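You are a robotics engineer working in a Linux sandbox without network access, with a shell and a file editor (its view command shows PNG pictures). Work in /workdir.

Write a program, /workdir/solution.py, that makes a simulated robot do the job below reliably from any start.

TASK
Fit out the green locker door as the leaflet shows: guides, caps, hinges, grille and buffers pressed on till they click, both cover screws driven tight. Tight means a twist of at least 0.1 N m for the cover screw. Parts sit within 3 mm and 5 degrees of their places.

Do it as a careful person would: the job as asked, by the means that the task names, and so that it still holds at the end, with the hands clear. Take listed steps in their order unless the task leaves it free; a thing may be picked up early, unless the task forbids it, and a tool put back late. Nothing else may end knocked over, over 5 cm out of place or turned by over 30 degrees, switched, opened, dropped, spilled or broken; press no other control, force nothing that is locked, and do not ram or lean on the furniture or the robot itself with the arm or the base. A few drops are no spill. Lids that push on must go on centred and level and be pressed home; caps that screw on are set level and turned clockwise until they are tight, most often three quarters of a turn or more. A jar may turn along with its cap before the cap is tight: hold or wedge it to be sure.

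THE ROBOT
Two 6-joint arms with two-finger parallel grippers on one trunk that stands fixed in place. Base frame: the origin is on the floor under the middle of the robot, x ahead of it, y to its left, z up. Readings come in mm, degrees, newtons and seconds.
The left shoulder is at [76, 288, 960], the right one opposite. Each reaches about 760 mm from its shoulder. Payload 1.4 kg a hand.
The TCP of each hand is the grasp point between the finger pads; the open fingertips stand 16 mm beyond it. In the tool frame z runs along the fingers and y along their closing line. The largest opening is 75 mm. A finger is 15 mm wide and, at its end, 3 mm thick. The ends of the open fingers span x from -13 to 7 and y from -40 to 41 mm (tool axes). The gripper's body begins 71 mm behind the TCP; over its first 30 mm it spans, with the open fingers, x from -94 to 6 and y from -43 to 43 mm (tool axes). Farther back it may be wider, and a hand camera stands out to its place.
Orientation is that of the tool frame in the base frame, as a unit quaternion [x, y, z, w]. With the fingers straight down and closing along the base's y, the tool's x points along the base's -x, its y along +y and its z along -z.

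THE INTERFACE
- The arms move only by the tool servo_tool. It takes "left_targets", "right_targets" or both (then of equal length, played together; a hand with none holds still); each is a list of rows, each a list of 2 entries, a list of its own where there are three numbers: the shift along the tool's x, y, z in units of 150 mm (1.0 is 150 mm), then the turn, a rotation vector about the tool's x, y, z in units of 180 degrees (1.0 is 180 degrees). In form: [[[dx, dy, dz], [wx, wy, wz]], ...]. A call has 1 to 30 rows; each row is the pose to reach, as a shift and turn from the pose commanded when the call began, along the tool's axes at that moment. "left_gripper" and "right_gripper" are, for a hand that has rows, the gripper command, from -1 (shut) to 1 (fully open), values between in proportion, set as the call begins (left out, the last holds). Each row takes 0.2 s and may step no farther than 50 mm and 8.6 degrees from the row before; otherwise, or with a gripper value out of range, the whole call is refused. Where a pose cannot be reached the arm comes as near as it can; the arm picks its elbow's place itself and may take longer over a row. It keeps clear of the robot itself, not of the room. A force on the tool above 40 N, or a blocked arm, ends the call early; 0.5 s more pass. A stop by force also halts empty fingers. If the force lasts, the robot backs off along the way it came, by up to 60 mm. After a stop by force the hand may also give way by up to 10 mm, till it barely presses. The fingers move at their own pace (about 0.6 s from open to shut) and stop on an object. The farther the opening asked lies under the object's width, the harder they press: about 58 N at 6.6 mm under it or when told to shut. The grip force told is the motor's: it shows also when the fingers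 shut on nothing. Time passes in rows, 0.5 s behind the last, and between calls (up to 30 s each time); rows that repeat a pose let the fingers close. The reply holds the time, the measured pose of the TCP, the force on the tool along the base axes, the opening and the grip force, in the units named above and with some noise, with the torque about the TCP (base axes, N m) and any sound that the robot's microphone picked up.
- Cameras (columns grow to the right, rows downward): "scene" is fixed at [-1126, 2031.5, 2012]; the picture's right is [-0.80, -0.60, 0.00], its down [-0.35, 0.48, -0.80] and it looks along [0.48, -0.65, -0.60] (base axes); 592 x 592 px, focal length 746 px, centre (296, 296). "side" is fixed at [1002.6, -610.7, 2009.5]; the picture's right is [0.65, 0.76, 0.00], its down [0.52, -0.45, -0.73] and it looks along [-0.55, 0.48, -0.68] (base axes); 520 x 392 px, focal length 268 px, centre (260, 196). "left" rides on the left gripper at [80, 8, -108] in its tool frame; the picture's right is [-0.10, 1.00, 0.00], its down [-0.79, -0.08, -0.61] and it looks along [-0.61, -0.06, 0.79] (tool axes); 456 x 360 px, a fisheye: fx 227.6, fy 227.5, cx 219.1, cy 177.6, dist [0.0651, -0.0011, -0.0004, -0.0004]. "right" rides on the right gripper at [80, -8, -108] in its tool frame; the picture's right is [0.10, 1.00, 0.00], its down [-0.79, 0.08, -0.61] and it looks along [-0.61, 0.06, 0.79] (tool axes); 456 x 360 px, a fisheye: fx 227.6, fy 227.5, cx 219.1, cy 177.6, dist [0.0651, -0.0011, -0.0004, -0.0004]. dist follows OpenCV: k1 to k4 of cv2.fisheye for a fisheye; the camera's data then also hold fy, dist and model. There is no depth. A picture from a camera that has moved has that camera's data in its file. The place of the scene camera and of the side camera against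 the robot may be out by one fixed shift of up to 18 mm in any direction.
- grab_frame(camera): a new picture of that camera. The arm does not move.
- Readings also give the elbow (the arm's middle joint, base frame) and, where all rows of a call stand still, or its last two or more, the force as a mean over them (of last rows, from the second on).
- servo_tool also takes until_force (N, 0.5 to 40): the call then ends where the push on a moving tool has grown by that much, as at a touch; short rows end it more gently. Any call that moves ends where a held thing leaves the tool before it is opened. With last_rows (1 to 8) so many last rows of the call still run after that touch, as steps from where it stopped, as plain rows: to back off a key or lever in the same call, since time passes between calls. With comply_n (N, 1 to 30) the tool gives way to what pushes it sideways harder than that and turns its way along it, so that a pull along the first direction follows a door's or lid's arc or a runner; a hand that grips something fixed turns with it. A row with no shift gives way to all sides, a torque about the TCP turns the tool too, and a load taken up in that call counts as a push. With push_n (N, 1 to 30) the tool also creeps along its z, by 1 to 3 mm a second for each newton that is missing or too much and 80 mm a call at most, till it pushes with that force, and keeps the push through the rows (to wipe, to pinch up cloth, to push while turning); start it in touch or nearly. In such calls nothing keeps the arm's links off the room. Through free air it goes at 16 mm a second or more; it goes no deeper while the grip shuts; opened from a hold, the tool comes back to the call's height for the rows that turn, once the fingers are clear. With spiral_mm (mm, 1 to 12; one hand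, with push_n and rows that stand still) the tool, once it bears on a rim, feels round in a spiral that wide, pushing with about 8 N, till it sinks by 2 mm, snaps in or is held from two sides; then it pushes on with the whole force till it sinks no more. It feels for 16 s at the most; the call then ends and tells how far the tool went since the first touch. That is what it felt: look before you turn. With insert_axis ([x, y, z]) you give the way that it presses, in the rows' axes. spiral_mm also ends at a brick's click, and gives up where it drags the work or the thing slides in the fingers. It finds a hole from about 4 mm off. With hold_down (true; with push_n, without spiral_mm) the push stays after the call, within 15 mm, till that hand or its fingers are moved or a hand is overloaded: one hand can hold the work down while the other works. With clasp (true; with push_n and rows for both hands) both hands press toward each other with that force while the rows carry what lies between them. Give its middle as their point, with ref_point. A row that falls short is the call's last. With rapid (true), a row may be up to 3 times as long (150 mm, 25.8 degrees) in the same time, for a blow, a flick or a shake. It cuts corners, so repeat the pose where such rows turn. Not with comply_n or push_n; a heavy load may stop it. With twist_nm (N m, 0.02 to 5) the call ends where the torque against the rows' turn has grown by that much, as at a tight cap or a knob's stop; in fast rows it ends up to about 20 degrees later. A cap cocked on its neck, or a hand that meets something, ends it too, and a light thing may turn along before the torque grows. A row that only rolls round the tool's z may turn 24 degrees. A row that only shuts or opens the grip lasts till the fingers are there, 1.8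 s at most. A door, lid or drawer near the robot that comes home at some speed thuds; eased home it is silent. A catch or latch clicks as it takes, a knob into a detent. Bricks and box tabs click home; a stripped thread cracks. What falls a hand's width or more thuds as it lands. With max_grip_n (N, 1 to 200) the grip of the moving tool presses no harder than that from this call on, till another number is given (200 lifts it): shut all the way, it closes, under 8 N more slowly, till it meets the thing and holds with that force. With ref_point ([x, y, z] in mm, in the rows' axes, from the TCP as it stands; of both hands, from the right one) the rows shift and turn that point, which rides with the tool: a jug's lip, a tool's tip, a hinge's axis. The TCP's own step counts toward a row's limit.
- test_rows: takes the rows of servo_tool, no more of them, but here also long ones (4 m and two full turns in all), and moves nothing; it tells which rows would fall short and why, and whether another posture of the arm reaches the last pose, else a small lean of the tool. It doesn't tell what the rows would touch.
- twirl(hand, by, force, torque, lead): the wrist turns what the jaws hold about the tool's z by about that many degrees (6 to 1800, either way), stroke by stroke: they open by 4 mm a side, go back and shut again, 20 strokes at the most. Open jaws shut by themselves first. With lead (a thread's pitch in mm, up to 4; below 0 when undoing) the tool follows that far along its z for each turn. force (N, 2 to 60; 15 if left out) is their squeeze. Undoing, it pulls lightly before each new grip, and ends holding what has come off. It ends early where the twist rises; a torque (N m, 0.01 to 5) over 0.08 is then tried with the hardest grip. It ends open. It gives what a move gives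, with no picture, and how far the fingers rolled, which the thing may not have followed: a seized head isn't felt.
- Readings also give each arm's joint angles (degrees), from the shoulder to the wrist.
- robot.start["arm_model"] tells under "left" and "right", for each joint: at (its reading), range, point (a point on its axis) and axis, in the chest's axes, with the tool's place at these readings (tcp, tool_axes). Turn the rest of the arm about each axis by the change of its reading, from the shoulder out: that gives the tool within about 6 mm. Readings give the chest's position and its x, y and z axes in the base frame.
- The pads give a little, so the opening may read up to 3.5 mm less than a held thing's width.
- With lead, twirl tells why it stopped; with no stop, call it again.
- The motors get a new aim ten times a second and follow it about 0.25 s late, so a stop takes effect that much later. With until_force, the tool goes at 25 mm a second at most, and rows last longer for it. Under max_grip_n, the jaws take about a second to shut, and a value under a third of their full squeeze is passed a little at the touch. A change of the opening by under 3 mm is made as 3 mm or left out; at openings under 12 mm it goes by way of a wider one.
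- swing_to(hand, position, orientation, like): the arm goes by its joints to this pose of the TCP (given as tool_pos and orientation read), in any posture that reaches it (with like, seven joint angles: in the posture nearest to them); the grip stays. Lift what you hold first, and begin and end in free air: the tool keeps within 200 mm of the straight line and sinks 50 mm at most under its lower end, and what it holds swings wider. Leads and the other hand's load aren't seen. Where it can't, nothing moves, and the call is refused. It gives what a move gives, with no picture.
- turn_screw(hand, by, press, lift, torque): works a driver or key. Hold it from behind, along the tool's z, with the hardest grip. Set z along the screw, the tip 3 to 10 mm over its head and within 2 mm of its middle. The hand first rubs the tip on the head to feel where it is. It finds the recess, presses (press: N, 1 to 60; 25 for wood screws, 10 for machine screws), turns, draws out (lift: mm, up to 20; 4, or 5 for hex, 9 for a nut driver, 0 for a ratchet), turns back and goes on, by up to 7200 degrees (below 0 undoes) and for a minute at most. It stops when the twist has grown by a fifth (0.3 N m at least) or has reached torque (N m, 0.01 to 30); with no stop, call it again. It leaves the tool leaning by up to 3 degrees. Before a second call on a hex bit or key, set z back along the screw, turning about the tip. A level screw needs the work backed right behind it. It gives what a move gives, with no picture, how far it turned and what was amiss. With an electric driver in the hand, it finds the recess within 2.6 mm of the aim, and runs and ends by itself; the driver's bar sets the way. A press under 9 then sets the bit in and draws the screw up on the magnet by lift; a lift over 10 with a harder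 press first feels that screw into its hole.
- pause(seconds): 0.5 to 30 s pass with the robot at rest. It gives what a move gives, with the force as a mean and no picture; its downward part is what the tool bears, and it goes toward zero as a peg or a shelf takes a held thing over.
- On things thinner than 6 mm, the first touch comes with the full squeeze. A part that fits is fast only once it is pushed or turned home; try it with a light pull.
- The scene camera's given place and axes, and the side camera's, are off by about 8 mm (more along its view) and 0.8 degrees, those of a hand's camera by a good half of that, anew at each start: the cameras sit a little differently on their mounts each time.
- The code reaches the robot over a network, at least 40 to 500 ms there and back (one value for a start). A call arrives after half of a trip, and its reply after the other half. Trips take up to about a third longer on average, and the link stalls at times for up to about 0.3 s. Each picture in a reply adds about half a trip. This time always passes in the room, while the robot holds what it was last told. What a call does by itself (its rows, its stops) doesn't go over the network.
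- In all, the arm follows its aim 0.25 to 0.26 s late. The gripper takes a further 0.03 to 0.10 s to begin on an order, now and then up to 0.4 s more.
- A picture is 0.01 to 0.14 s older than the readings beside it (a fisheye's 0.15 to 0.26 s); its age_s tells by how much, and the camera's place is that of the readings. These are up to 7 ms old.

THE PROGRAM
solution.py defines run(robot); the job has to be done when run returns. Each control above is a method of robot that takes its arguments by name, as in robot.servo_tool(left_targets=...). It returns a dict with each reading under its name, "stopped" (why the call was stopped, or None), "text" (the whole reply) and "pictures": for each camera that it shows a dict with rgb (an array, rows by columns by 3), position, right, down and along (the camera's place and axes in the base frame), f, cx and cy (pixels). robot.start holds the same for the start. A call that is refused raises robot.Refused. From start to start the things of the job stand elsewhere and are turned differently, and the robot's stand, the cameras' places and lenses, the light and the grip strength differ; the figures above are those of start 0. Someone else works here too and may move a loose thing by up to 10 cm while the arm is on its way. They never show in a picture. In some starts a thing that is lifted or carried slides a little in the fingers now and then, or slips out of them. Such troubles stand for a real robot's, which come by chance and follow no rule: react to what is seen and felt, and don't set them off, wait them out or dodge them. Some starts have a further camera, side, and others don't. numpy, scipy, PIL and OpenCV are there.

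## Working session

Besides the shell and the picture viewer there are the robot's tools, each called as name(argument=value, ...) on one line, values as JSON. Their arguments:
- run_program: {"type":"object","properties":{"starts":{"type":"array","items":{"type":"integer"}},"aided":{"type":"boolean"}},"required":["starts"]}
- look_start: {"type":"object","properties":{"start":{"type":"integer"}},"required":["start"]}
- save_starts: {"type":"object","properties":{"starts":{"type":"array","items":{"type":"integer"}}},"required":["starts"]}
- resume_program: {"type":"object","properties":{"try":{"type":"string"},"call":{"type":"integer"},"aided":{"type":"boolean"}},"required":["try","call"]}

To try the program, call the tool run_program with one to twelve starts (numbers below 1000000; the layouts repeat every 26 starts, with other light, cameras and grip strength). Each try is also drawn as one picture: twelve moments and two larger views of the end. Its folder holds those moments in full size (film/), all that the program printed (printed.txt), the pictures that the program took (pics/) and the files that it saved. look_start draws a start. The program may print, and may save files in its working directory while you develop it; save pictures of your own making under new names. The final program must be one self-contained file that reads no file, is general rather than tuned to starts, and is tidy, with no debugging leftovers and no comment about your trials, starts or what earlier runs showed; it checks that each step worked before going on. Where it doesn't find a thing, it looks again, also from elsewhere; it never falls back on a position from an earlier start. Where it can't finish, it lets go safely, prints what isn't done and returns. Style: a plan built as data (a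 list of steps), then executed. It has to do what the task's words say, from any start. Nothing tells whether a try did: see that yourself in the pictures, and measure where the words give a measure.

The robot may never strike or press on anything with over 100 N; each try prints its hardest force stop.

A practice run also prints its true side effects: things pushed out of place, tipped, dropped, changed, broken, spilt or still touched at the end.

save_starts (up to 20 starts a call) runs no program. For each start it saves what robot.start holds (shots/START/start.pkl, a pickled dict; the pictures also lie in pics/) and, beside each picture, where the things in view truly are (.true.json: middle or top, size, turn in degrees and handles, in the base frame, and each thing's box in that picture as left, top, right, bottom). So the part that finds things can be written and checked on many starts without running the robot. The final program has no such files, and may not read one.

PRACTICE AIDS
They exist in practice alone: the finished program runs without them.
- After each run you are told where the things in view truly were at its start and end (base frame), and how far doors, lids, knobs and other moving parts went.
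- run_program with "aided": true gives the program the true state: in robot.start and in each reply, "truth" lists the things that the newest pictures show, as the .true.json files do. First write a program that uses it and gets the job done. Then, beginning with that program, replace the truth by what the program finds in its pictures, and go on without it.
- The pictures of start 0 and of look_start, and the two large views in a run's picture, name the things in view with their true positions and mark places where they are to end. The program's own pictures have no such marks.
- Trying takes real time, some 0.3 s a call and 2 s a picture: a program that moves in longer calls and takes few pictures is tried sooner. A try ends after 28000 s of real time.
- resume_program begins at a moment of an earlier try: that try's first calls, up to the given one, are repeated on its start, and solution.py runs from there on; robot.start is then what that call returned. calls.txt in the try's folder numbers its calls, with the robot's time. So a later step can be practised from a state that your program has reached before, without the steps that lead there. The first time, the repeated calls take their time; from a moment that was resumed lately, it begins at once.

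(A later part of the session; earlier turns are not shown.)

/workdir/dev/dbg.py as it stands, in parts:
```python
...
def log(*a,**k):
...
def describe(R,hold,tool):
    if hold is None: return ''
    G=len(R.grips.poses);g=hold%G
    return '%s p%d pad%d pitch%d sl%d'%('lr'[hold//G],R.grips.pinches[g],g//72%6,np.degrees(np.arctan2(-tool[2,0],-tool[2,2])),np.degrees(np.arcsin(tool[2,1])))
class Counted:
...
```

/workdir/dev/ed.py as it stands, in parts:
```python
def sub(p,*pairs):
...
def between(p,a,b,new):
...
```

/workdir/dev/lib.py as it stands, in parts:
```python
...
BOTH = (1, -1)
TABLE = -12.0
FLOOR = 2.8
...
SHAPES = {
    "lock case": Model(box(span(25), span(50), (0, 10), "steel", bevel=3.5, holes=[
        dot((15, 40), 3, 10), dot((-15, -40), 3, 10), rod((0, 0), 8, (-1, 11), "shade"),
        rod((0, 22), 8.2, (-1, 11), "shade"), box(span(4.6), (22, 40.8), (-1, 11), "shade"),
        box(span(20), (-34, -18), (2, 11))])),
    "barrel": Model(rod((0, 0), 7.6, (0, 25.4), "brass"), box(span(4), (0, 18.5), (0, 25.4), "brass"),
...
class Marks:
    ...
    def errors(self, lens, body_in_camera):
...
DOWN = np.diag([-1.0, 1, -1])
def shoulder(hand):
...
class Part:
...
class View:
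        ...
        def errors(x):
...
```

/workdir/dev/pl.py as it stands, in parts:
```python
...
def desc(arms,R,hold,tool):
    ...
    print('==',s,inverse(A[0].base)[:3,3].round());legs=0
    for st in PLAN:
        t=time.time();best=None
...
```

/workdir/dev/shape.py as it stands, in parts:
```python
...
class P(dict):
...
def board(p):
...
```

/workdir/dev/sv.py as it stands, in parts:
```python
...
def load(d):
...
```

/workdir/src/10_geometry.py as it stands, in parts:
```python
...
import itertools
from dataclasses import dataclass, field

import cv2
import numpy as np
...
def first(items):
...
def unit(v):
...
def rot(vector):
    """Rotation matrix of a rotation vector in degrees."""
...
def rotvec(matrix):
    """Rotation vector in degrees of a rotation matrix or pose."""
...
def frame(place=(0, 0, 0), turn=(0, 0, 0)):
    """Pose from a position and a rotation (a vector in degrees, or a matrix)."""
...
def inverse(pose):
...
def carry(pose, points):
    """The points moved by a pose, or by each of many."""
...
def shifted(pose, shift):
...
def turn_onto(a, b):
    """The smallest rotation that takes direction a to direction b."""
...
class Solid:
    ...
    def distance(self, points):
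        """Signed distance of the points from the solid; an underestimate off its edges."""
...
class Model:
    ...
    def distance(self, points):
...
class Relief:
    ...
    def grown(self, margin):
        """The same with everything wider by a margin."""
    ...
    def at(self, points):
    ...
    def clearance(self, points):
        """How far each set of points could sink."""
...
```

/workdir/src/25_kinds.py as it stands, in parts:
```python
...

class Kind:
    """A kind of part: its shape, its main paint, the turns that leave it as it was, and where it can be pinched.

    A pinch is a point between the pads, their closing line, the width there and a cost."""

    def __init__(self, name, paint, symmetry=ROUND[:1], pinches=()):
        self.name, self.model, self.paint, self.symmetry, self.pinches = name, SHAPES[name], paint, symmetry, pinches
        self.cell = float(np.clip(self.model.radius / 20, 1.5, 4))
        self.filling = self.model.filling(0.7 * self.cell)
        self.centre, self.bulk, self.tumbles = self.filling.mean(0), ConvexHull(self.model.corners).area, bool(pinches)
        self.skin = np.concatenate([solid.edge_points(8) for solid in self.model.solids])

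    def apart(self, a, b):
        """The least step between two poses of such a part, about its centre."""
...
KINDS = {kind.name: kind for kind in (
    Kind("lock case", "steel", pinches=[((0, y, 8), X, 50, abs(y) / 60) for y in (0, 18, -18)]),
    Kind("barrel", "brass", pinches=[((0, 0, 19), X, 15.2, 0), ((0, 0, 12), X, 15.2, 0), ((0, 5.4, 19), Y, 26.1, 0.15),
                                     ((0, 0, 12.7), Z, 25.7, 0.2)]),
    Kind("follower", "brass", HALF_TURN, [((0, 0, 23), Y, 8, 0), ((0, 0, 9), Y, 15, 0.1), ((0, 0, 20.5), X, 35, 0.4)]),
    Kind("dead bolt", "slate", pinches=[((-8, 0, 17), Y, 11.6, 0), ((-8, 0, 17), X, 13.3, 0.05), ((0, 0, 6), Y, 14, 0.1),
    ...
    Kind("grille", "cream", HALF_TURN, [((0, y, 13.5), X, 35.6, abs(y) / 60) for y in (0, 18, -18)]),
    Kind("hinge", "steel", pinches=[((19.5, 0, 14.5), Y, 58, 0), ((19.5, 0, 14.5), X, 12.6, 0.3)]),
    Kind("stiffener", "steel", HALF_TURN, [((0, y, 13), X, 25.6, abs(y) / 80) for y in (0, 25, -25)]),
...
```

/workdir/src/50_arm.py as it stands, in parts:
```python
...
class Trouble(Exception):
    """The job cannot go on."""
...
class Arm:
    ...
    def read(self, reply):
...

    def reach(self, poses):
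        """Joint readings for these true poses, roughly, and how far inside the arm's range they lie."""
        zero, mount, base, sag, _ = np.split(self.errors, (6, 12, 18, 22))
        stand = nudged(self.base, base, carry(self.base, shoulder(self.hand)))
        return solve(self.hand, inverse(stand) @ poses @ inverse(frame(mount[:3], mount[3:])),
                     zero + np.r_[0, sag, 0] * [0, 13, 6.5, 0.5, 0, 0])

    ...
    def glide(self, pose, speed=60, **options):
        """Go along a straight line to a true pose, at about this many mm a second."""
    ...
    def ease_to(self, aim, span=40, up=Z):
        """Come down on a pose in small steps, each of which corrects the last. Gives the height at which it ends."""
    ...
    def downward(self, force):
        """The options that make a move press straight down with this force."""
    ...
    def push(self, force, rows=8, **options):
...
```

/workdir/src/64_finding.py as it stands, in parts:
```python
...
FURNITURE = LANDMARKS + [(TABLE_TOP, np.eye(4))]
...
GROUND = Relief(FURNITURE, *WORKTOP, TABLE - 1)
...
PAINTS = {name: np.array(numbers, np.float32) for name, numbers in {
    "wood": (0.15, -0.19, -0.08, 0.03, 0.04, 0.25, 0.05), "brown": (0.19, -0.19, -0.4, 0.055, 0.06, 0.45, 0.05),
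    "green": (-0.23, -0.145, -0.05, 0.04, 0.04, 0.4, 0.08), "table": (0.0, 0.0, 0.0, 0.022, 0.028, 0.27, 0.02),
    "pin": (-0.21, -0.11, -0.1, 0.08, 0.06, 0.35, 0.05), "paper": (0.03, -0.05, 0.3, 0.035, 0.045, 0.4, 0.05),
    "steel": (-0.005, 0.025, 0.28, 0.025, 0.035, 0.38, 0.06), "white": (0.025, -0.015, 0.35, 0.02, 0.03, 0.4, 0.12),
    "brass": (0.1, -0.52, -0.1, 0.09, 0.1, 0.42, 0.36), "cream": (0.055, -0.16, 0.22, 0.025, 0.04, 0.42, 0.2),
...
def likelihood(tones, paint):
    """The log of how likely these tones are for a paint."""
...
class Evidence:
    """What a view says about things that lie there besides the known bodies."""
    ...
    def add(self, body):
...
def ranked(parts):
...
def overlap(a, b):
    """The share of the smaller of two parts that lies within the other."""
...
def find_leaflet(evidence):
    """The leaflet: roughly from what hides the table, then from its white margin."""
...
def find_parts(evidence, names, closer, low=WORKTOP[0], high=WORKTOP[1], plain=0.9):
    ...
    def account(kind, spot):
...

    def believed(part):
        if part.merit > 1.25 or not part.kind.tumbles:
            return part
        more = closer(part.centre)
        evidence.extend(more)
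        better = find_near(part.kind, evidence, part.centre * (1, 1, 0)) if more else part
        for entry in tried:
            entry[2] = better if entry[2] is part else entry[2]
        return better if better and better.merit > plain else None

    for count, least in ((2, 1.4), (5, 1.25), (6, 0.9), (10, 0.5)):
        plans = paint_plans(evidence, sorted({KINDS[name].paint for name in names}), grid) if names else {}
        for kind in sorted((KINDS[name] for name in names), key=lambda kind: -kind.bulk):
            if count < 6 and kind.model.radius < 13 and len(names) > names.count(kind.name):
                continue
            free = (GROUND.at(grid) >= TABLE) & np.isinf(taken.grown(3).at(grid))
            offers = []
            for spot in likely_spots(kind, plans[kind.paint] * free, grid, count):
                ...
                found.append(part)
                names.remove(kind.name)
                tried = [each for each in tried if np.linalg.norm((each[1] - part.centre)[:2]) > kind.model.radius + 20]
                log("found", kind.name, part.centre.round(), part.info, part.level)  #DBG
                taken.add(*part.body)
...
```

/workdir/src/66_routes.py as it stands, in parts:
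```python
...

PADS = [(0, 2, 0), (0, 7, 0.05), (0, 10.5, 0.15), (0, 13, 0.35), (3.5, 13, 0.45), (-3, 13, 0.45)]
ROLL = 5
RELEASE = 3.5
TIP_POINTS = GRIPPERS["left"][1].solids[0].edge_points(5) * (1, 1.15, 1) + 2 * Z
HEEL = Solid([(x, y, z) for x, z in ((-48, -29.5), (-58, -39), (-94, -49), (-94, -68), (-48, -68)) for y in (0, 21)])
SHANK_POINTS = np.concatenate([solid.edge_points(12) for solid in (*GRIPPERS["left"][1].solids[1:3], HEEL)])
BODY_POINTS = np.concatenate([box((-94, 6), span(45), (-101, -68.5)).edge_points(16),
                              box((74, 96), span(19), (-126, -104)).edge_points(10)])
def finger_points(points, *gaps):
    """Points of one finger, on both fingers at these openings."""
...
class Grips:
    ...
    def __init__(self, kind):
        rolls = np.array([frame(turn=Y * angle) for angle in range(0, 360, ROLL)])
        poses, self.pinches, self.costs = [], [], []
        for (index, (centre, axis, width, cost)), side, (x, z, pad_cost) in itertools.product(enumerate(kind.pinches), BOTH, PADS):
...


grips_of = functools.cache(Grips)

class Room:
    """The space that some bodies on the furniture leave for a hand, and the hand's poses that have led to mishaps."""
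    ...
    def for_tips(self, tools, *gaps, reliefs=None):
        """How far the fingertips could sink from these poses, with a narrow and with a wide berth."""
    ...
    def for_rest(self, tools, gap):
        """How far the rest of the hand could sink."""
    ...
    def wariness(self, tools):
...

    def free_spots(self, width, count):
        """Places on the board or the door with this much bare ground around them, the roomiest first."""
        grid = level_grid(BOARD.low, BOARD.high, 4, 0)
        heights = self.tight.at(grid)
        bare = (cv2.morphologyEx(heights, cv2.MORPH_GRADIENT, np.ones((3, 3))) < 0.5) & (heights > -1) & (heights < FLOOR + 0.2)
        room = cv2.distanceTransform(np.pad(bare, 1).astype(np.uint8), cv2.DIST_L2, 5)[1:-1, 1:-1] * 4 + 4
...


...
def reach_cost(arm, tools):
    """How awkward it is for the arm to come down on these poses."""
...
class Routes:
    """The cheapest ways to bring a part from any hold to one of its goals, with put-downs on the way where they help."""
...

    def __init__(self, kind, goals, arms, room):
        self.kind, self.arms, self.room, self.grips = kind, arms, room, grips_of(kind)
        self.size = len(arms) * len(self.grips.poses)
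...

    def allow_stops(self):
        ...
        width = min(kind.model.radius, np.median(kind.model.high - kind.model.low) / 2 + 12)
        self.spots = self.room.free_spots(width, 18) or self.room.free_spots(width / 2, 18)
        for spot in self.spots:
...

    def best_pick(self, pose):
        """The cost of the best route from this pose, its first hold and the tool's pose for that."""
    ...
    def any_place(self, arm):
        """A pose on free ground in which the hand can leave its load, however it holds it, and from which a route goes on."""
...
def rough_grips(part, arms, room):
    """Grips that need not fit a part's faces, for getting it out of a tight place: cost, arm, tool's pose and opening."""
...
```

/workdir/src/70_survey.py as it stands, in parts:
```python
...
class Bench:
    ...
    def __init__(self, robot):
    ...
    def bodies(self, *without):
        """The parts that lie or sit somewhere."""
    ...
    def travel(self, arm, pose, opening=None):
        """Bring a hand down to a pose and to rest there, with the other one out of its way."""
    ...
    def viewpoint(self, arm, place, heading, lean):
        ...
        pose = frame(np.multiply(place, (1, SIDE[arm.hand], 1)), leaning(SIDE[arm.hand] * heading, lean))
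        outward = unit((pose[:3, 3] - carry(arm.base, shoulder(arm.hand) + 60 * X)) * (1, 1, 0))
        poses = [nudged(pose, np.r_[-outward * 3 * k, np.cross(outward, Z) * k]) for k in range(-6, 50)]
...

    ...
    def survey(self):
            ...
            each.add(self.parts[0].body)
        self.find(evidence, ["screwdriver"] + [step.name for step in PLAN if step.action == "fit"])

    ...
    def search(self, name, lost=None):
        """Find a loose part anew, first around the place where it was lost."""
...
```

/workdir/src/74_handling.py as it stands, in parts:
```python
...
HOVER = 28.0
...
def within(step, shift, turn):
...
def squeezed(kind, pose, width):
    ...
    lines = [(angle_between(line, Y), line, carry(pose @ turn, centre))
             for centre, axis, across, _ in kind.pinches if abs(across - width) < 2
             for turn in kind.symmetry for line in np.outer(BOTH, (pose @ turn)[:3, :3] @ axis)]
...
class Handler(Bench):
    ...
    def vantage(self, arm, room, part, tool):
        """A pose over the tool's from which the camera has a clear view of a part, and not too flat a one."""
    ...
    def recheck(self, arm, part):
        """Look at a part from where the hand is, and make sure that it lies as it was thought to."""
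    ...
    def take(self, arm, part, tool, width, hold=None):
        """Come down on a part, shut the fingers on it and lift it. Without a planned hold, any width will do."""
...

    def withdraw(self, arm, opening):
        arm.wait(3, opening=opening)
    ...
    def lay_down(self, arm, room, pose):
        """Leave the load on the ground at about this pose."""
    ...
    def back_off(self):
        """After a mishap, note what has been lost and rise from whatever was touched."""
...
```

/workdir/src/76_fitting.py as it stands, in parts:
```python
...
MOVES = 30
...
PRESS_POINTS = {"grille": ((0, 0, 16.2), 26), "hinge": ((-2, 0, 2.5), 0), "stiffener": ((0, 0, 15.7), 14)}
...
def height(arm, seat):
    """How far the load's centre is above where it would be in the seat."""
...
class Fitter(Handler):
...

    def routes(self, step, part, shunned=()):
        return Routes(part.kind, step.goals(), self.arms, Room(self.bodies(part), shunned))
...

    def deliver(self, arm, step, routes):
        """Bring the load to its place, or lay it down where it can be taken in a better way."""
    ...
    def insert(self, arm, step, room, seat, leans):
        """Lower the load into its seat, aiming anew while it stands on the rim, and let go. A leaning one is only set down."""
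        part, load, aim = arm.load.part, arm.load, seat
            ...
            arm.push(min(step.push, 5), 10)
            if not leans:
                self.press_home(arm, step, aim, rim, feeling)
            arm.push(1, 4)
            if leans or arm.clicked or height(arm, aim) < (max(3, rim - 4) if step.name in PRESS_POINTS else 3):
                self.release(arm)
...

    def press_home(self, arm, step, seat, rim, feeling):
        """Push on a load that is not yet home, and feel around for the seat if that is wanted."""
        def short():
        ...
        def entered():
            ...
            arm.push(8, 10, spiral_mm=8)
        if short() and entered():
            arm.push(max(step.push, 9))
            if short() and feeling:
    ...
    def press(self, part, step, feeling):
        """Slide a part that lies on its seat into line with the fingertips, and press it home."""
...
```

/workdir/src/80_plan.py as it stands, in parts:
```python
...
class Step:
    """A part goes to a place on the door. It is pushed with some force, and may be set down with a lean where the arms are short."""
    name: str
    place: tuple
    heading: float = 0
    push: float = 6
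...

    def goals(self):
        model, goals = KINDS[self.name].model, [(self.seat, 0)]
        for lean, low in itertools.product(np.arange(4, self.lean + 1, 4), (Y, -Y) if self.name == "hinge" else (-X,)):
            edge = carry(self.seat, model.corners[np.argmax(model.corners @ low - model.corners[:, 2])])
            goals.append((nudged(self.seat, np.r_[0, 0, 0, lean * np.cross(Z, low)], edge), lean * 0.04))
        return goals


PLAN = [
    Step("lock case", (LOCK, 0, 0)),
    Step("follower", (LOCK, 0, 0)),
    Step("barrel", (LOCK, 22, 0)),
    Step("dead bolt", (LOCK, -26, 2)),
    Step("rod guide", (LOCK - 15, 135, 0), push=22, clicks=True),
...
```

View /workdir/v/a.png

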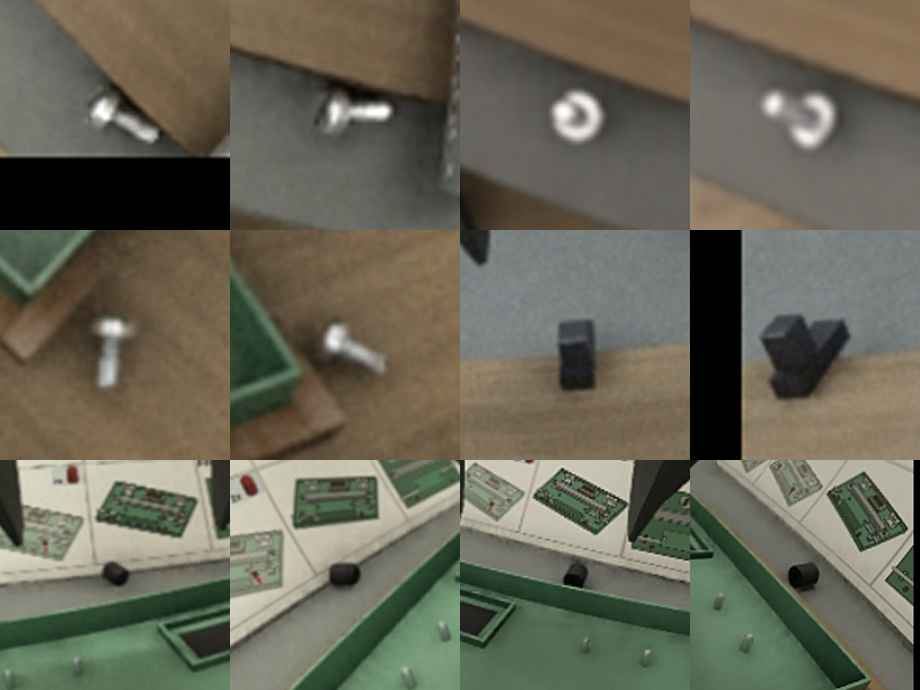

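```bash
cd /workdir; cat > /tmp/e4.py <<'E'
from ed import sub, between
sub('64_finding.py',
'''    def believed(part):
        if part.merit''','''    def believed(part):
        rivals = [account(kind, part.centre * (1, 1, 0)) for kind in map(KINDS.get, sorted(set(names)))
                  if kind.bulk > part.kind.bulk and likelihood(PAINTS[part.kind.paint][:3], PAINTS[kind.paint]) > 3]
        part = ranked([part] + [rival for rival in rivals if rival and rival.merit > 0.9 and overlap(rival, part) > 0.3])[0]
        if part.merit''',
'''            if count < 6 and kind.model.radius < 13 and len(names) > names.count(kind.name):''',
'''            if kind.name not in names or (count < 6 and kind.model.radius < 13 and len(set(names)) > 1):''',
'''                names.remove(kind.name)''','''                names.remove(part.kind.name)''',
'''> kind.model.radius + 20]
                log("found", kind.name''','''> part.kind.model.radius + 20]
                log("found", part.kind.name''')
sub('25_kinds.py',
'''class Kind:
    """A kind of part: its shape, its main paint, the turns that leave it as it was, and where it can be pinched.

    A pinch is a point between the pads, their closing line, the width there and a cost."""
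''','''class Pinch(NamedTuple):
    """A point between the pads, their closing line, the width there, a cost, and where on the pads (x, z, cost) it may lie."""
    centre: tuple
    axis: np.ndarray
    width: float
    cost: float
    pads: tuple = ((0, 2, 0), (0, 7, 0.05), (0, 10.5, 0.15), (0, 13, 0.35), (3.5, 13, 0.55), (-3, 13, 0.55))


class Kind:
    """A kind of part: its shape, its main paint, the turns that leave it as it was, and where it can be pinched."""
''',
'''        self.name, self.model, self.paint, self.symmetry, self.pinches = name, SHAPES[name], paint, symmetry, pinches
''','''        self.name, self.model, self.paint, self.symmetry = name, SHAPES[name], paint, symmetry
        self.pinches = [Pinch(*pinch) for pinch in pinches]
''',
'''((19.5, 0, 14.5), X, 12.6, 0.3)]),''','''((19.5, 0, 14.5), X, 12.6, 0.3),
                                    ((-2, 0, 1.7), Y, 52, 1.0, [(5.2, 15.2, 0)])]),''')
sub('10_geometry.py','''from dataclasses import dataclass, field
''','''from dataclasses import dataclass
from typing import NamedTuple
''')
sub('66_routes.py','''PADS = [(0, 2, 0), (0, 7, 0.05), (0, 10.5, 0.15), (0, 13, 0.35), (3.5, 13, 0.45), (-3, 13, 0.45)]
''','')
between('66_routes.py','''        poses, self.pinches, self.costs = [], [], []''','''grips_of =''',
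'''        ways = [(pinch, side, pad) for pinch in kind.pinches for side in BOTH for pad in pinch.pads]
        poses, costs = [], []
        for pinch, side, (x, z, cost) in ways:
            poses.append(frame(pinch.centre, turn_onto(Y, side * pinch.axis)) @ rolls @ frame((-x, 0, -z)))
            fingers = carry(poses[-1], finger_points(np.r_[TIP_POINTS, SHANK_POINTS], pinch.width + 1.5))
            room = np.minimum(kind.model.distance(fingers).min(1), kind.model.distance(carry(poses[-1], BODY_POINTS)).min(1) - 3)
            costs.append(np.where(room > 0, pinch.cost + cost, np.inf))
        self.poses, self.costs = np.concatenate(poses), np.concatenate(costs)
        self.axes = np.repeat([pinch.axis for pinch, _, _ in ways], len(rolls), 0)
        self.widths = np.repeat([pinch.width for pinch, _, _ in ways], len(rolls))
        self.ways = ways  #DBG


''')
sub('66_routes.py',
'''    def free_spots(self, width, count):
        """Places on the board or the door with this much bare ground around them, the roomiest first."""''',
'''    def free_spots(self, width, highest, count=18):
        """Places on the board, or as high up as the door's floor, with this much bare ground around them, the roomiest first."""''',
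'''(heights < FLOOR + 0.2)''','''(heights < highest + 0.2)''',
'''    def __init__(self, kind, goals, arms, room):
        self.kind, self.arms, self.room, self.grips = kind, arms, room, grips_of(kind)''',
'''    def __init__(self, kind, goals, arms, room, highest=FLOOR):
        self.kind, self.arms, self.room, self.highest, self.grips = kind, arms, room, highest, grips_of(kind)''',
'''self.room.free_spots(width, 18) or self.room.free_spots(width / 2, 18)''','''self.room.free_spots(width, self.highest) or self.room.free_spots(width / 2, self.highest)''')
open('/workdir/src/66_routes.py','a').write('''

def remoteness(arms, spot):
    """How far a spot lies beyond the easy reach of both arms."""
    return min(np.linalg.norm(arm.outward(spot)) for arm in arms) - EASY_REACH


def easing_shifts(part, arms, room):
    """Free ways along the ground to where a part would be nearer or less hemmed in, each with what it gains."""
    points, berths = carry(part.pose, part.kind.skin), [room.exact.grown(margin) for margin in (3, 6, 9, 12)]

    def hardship(shift):
        hemmed = sum(np.mean(berth.at(points + shift) > points[:, 2].min() + 3) for berth in berths)
        return max(remoteness(arms, part.centre + shift), 0) / 20 + hemmed + np.linalg.norm(shift) / 250

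    for heading in range(0, 360, 20):
        way = rot(heading * Z)[:, 0]
        free = [way * length for length in (10, 25, 60, 120) if GROUND.at(part.centre + way * (length + 14)) >= TABLE
                and room.exact.clearance(points + np.linspace(way * 4, way * length, 12)[:, None]).min() > -2]
        if free:
            shift = min(free, key=hardship)
            yield hardship(0 * Z) - hardship(shift), shift


def shoves(part, arms, room):
    """Ways to shove a part with the shut fingertips: cost, arm, tool's first pose, its stroke, and whether it wipes over the top."""
    points, found = carry(part.pose, part.kind.skin) - part.centre, []
    crowded = copy.deepcopy(room.close)
    crowded.add(*part.body)
    for (gain, shift), arm in itertools.product(list(easing_shifts(part, arms, room)), arms):
        way, outward = unit(shift), unit(arm.outward(part.centre))
        angles = np.mgrid[-45:46:15, 0:61:4, -90:91:15].reshape(3, -1).T
        turns = turn_onto(X, outward) @ Rotation.from_euler("ZYZ", angles * (1, -1, 1), degrees=True).as_matrix() @ DOWN
        for gap, beyond in itertools.product((5, 9, 13), (0, 4)):
            back = gap - (points @ way).min()
            tools = np.tile(np.eye(4), (len(turns), 1, 1))
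            tools[:, :3, :3] = turns
            tools[:, :3, 3] = part.centre - back * way + beyond * outward + (points[:, 2].min() + 4) * Z - turns @ (0.4, 0, 15.5)
            near = np.flatnonzero(arm.reach(tools)[1] > 1)[::1 + 4 * (remoteness([arm], part.centre) < 0)]
            if gain <= 0 or not len(near):
                continue
            tools, stroke = tools[near], shift + (gap - 3) * way
            later = [frame(stroke * share) @ tools for share in (0, 0.3, 0.6, 1)]
            rise = np.maximum(2 - np.min([room.for_rest(each, 0) for each in later], 0), 1 - room.for_tips(later[-1], 0, reliefs=[room.close])[0])
            start = np.maximum(rise, 1 - room.for_tips(tools, 0, reliefs=[crowded])[0])
            tools[:, 2, 3] += start
            costs = (np.maximum(reach_cost(arm, tools), reach_cost(arm, frame(stroke) @ tools)) + room.wariness(tools) - gain
                     + 3 * (np.maximum(rise, 0) / np.ptp(points[:, 2])) ** 2 + (start > rise + 2) + gap / 40 - beyond / 15
                     + np.abs(angles[near]) @ (1 / 300, 1 / 200, 1 / 400))
            best = costs.argmin()
            found.append((costs[best], arm, tools[best], stroke, start[best] > rise[best] + 2))
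    return sorted((each for each in found if np.isfinite(each[0])), key=first)
''')
sub('66_routes.py','RELEASE = 3.5\n','RELEASE = 3.5\nEASY_REACH = 645\n')
sub('50_arm.py','''    def reach(self, poses):''','''    def outward(self, spot):
        """The level way from the arm's upright axis to a spot."""
        return (spot - carry(self.base, shoulder(self.hand) + 60 * X) - self.errors[12:15]) * (1, 1, 0)

    def reach(self, poses):''')
sub('70_survey.py','''unit((pose[:3, 3] - carry(arm.base, shoulder(arm.hand) + 60 * X)) * (1, 1, 0))''','''unit(arm.outward(pose[:3, 3]))''',
'''[step.name for step in PLAN if step.action == "fit"]''','''[step.name for step in PLAN if step.action == "fit"]''')
sub('74_handling.py','''for centre, axis, across, _ in kind.pinches''','''for centre, axis, across, *_ in kind.pinches''',
'''    def withdraw(self''','''    def shove(self, arm, part, tool, stroke, wipes):
        """Come down beside a part and push it along, or wipe over it where there is no room beside it."""
        self.attempt, before = tool, part.centre
        self.travel(arm, self.vantage(arm, Room(self.bodies(part)), part, tool), 0)
        self.recheck(arm, part)
        tool, part.sure = shifted(tool, (part.centre - before) * (1, 1, 0)), False
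        arm.glide(shifted(tool, 7 * Z), 40)
        arm.ease_to(tool)
        if wipes:
            arm.push(2, 5)
        arm.glide(shifted(arm.pose, stroke), 4 if wipes else 20, **arm.downward(2) if wipes else {})
        part.pose = shifted(part.pose, stroke - 5 * unit(stroke))
        arm.glide(shifted(arm.pose, HOVER * Z - 4 * unit(stroke)), 30)

    def withdraw(self''')
between('76_fitting.py','    def routes(','    def deliver(',
'''    def routes(self, step, part, shunned=(), highest=FLOOR):
        return Routes(part.kind, step.goals(), self.arms, Room(self.bodies(part), shunned), highest)

    def gather(self, _):
        """Bring far parts nearer, while the empty door lets the hands reach out low over it."""
        for part in [part for part in self.parts if part.kind.pinches and remoteness(self.arms, part.centre) > 10]:
            step = next(step for step in PLAN if step.name == part.kind.name)
            with contextlib.suppress(Trouble):
                self.work(step, part, self.routes(step, part, highest=0), aside=True)

    def fit(self, step):
        """Bring the loose part for which that is easiest to the step's place, and see that it sits there."""
        loose = [part for part in self.parts if part.kind.name == step.name and not part.fitted] or [self.search(step.name)]
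        offers = [(part, self.routes(step, part)) for part in loose]
        self.work(step, *min(offers, key=lambda offer: offer[1].best_pick(offer[0].pose)[0]))

    def work(self, step, part, routes, aside=False):
        """Take the next move that the part's state calls for, till it is fitted, or only set aside on the board."""
        shunned, presses = [], 0
        for _ in range(MOVES):
            holder, self.attempt = next((arm for arm in self.arms if arm.load), None), None
            try:
                if holder and aside:
                    return self.lay_down(holder, routes.room, routes.any_place(holder))
                if holder:
                    self.deliver(holder, step, routes)
                elif not part.sure:
                    part = self.search(step.name, part)
                elif step.name in PRESS_POINTS and within(part.kind.apart(part.pose, step.seat), 14, 20) and presses < 3:
                    presses += 1
                    self.press(part, step, presses > 1)
                else:
                    presses = 0
                    self.fetch(part, routes)
            except Mishap as mishap:
                log("  MISHAP", mishap)  #DBG
                self.back_off()
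                if self.attempt is not None:
                    shunned.append(self.attempt)
                    routes = self.routes(step, part, shunned, routes.highest)
            if part.fitted:
                return None
        raise Trouble(f"the {step.name} does not go home")

    def fetch(self, part, routes):
        """Take a part in the hold that its best route starts with, or else in any way that gets it out, or else shove it."""
        cost, hold, tool = routes.best_pick(part.pose)
        log(" fetch %.1f" % cost, part.centre, describe(routes, hold, tool))  #DBG
        if np.isfinite(cost) and routes.room.wariness(tool) < 1.5:
            arm, grip = divmod(hold, len(routes.grips.poses))
            part.pose = tool @ inverse(routes.grips.poses[grip])
            return self.take(self.arms[arm], part, tool, routes.grips.widths[grip], hold)
        grips = rough_grips(part, self.arms, routes.room)
        log(" rough", [round(each[0], 1) for each in grips[:3]])  #DBG
        pushes = [] if grips and grips[0][0] < 2.2 else shoves(part, self.arms, routes.room)
        if pushes:
            log(" shove %.1f" % pushes[0][0], pushes[0][1].hand, pushes[0][2][:3, 2], *pushes[0][3:])  #DBG
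            return self.shove(pushes[0][1], part, *pushes[0][2:])
        if not grips:
            raise Trouble(f"no hand can take the {part.kind.name}")
        _, arm, tool, gap = grips[0]
        return self.take(arm, part, tool, gap - 6)

''')
sub('76_fitting.py',
'''        """Lower the load into its seat, aiming anew while it stands on the rim, and let go. A leaning one is only set down."""''',
'''        """Lower the load into its seat, aiming anew while it stands on the rim, and let go. A leaning one is not pressed."""''',
'''            if not leans:
                self.press_home(arm, step, aim, rim, feeling)
''','''            self.press_home(arm, step, aim, rim, feeling, leans)
''',
'''            if leans or arm.clicked or height(arm, aim) < (max(3, rim - 4) if step.name in PRESS_POINTS else 3):''',
'''            if arm.clicked or height(arm, aim) < (max(3, rim - 4) if step.name in PRESS_POINTS else 3):''',
'''    def press_home(self, arm, step, seat, rim, feeling):''','''    def press_home(self, arm, step, seat, rim, feeling, leans):''',
'''        if short() and entered():
''','''        if short() and entered() and not leans:
''')
between('80_plan.py','    def goals(','PLAN = [',
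'''    def goals(self):
        """The poses in which the part may be let go, each with a cost."""
        corners, goals = KINDS[self.name].model.corners, [(self.seat, 0)]
        for lean, axis in itertools.product(np.arange(4, self.lean + 1, 4), (X, -X, Y, -Y) if self.name == "hinge" else (-Y,)):
            pose = self.seat @ frame(turn=lean * axis)
            goals.append((shifted(pose, (FLOOR - carry(pose, corners)[:, 2].min()) * Z), 0.2 + lean * 0.04))
        return goals


''')
sub('80_plan.py','''    place: tuple
''','''    place: tuple = ()
''','''PLAN = [
''','''PLAN = [
    Step("far parts", action="gather"),
''')
sub('/workdir/dev/dbg.py','''R.grips.pinches[g],g//72%6,np.degrees(np.arctan2(-tool[2,0],-tool[2,2]))''','''[p is W[0] for p in R.kind.pinches].index(True),list(W[0].pads).index(W[2]),np.degrees(np.arctan2(-tool[2,0],-tool[2,2]))''',
'''g=hold%G
''','''g=hold%G;W=R.grips.ways[g//72]
''')
E
PYTHONPATH=$PYTHONPATH:/workdir/dev python /tmp/e4.py; cd dev; python build.py
python - <<'E'
import re
s=open('/workdir/dev/pl.py').read()
s=re.sub(r"def desc.*?\nfor s","def desc(arms,R,hold,tool): return dbg.describe(R,hold,tool)\nfor s",s,flags=re.S).replace("for st in PLAN:","for st in PLAN[1:]:\n        if st.action!='fit': continue")
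open('/workdir/dev/pl.py','w').write(s)
E
cat > p3.py <<'E'
from sv import *
import time
for s,c in eval(sys.argv[1]):
    A,V,T=load(str(s));P=[Part(KINDS[n],p) for n,p,_,_ in pickle.load(open(f'/tmp/fp{s}.pkl','rb'))]
    E=[Evidence(v,FURNITURE) for v in V if not setattr(v.arm,'cast',np.array([0,-.06,4.8],np.float32))];P.append(find_leaflet(E));del E
    p=min(P,key=lambda p:np.linalg.norm(p.centre-c));print(s,p.kind.name,p.centre,'leaflet',P[-1].pose[:3,3],rotvec(P[-1].pose),'far',[(q.kind.name,int(remoteness(A,q.centre))) for q in P[:-1] if remoteness(A,q.centre)>0])
    room=Room([q.body for q in P if q is not p])
    for k in range(3):
        g=rough_grips(p,A,room);print(' rough',[round(x[0],1) for x in g[:2]])
        if g and g[0][0]<2.2: break
        t=time.time();S=shoves(p,A,room)
        for c,a,T,st,w in S[:2]: print('  %.1fs %.1f'%(time.time()-t,c),a.hand,'tip',carry(T,(0,0,15.5)),'z',T[:3,2].round(2).tolist(),'yz %.2f'%T[2,1],st,w,'margin %.1f'%a.reach(T)[1])
        if not S: break
        p.pose=shifted(p.pose,S[0][3]-5*unit(S[0][3]))
E
python p3.py "[(26,(195,34,-5)),(27,(165,-62,-4)),(45,(-207,-200,-7))]"; python pl.py 45 | grep hinge
```

```text
26 push cap [194.9  33.5  -4.6] leaflet [206.  44. -12.] [ 0.   0.  -7.1] far [('push cap', 61)]
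 rough [np.float64(5.8)]
  0.2s -1.1 right tip [207.3  54.6  -0.4] z [0.74, 0.03, -0.67] yz 0.74 [-35.  -60.6   0. ] False margin 2.8
  0.2s -0.7 right tip [207.1  48.9   2.9] z [0.74, 0.03, -0.67] yz 0.74 [-31.  -53.7   0. ] True margin 3.9
 rough [np.float64(0.5), np.float64(0.7)]
27 push cap [164.5 -62.1  -4.4] leaflet [212.  11. -12.] [ 0.   0.  -6.6] far [('push cap', 60)]
 rough []
  0.4s 0.7 right tip [170.3 -46.9   0.8] z [0.59, 0.45, -0.67] yz -0.74 [-10.8 -61.1   0. ] False margin 6.5
  0.4s 0.9 right tip [167.4 -44.5  -1. ] z [0.59, 0.45, -0.67] yz -0.72 [-11.5 -65.    0. ] False margin 3.4
 rough [np.float64(1.6), np.float64(1.7)]
45 cover screw [-207.  -199.8   -7.4] leaflet [160.  90. -12.] [ 0.   0.  -0.5] far [('buffer', 2)]
 rough [np.float64(4.2), np.float64(4.4)]
  0.9s -0.7 left tip [-196.6 -217.8   29.2] z [0.39, -0.68, -0.62] yz 0.00 [-13.5  23.4   0. ] True margin 14.8
  0.9s -0.6 right tip [-194.4 -213.8   25.6] z [0.45, -0.37, -0.81] yz -0.29 [-13.5  23.4   0. ] True margin 36.9
 rough [np.float64(0.4), np.float64(0.4)]
hinge       inf 6s NO ROUTE seat99.0 at [-194. -226.   12.] | rough 3s 0.4 p-33 r0 gap62
hinge       1.8 2s r p0 pad1 pitch0 sl0>0 @-53,-301 | r p0 pad2 pitch40 sl0>40 goal0
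```

```bash
cd /workdir; wc -l src/*.py; ls runs | tail -30
```

```text
   257 src/10_geometry.py
   116 src/20_models.py
    90 src/25_kinds.py
   229 src/30_vision.py
    68 src/40_kinematics.py
   215 src/50_arm.py
   155 src/60_bench.py
   358 src/64_finding.py
   331 src/66_routes.py
   218 src/70_survey.py
   158 src/74_handling.py
   262 src/76_fitting.py
    65 src/80_plan.py
     2 src/99_debug.py
  2524 total
017_start9
018_start9
019_start9
020_start26
020_start37
020_start47
020_start49
021_start26
021_start27
021_start29
021_start47
022_start33
022_start36
022_start38
022_start41
022_start45
022_start46
022_start48
022_start63
023_start12
023_start9
024_start12
024_start15
024_start4
024_start8
025_start12
025_start15
025_start4
025_start9
026_start12
```

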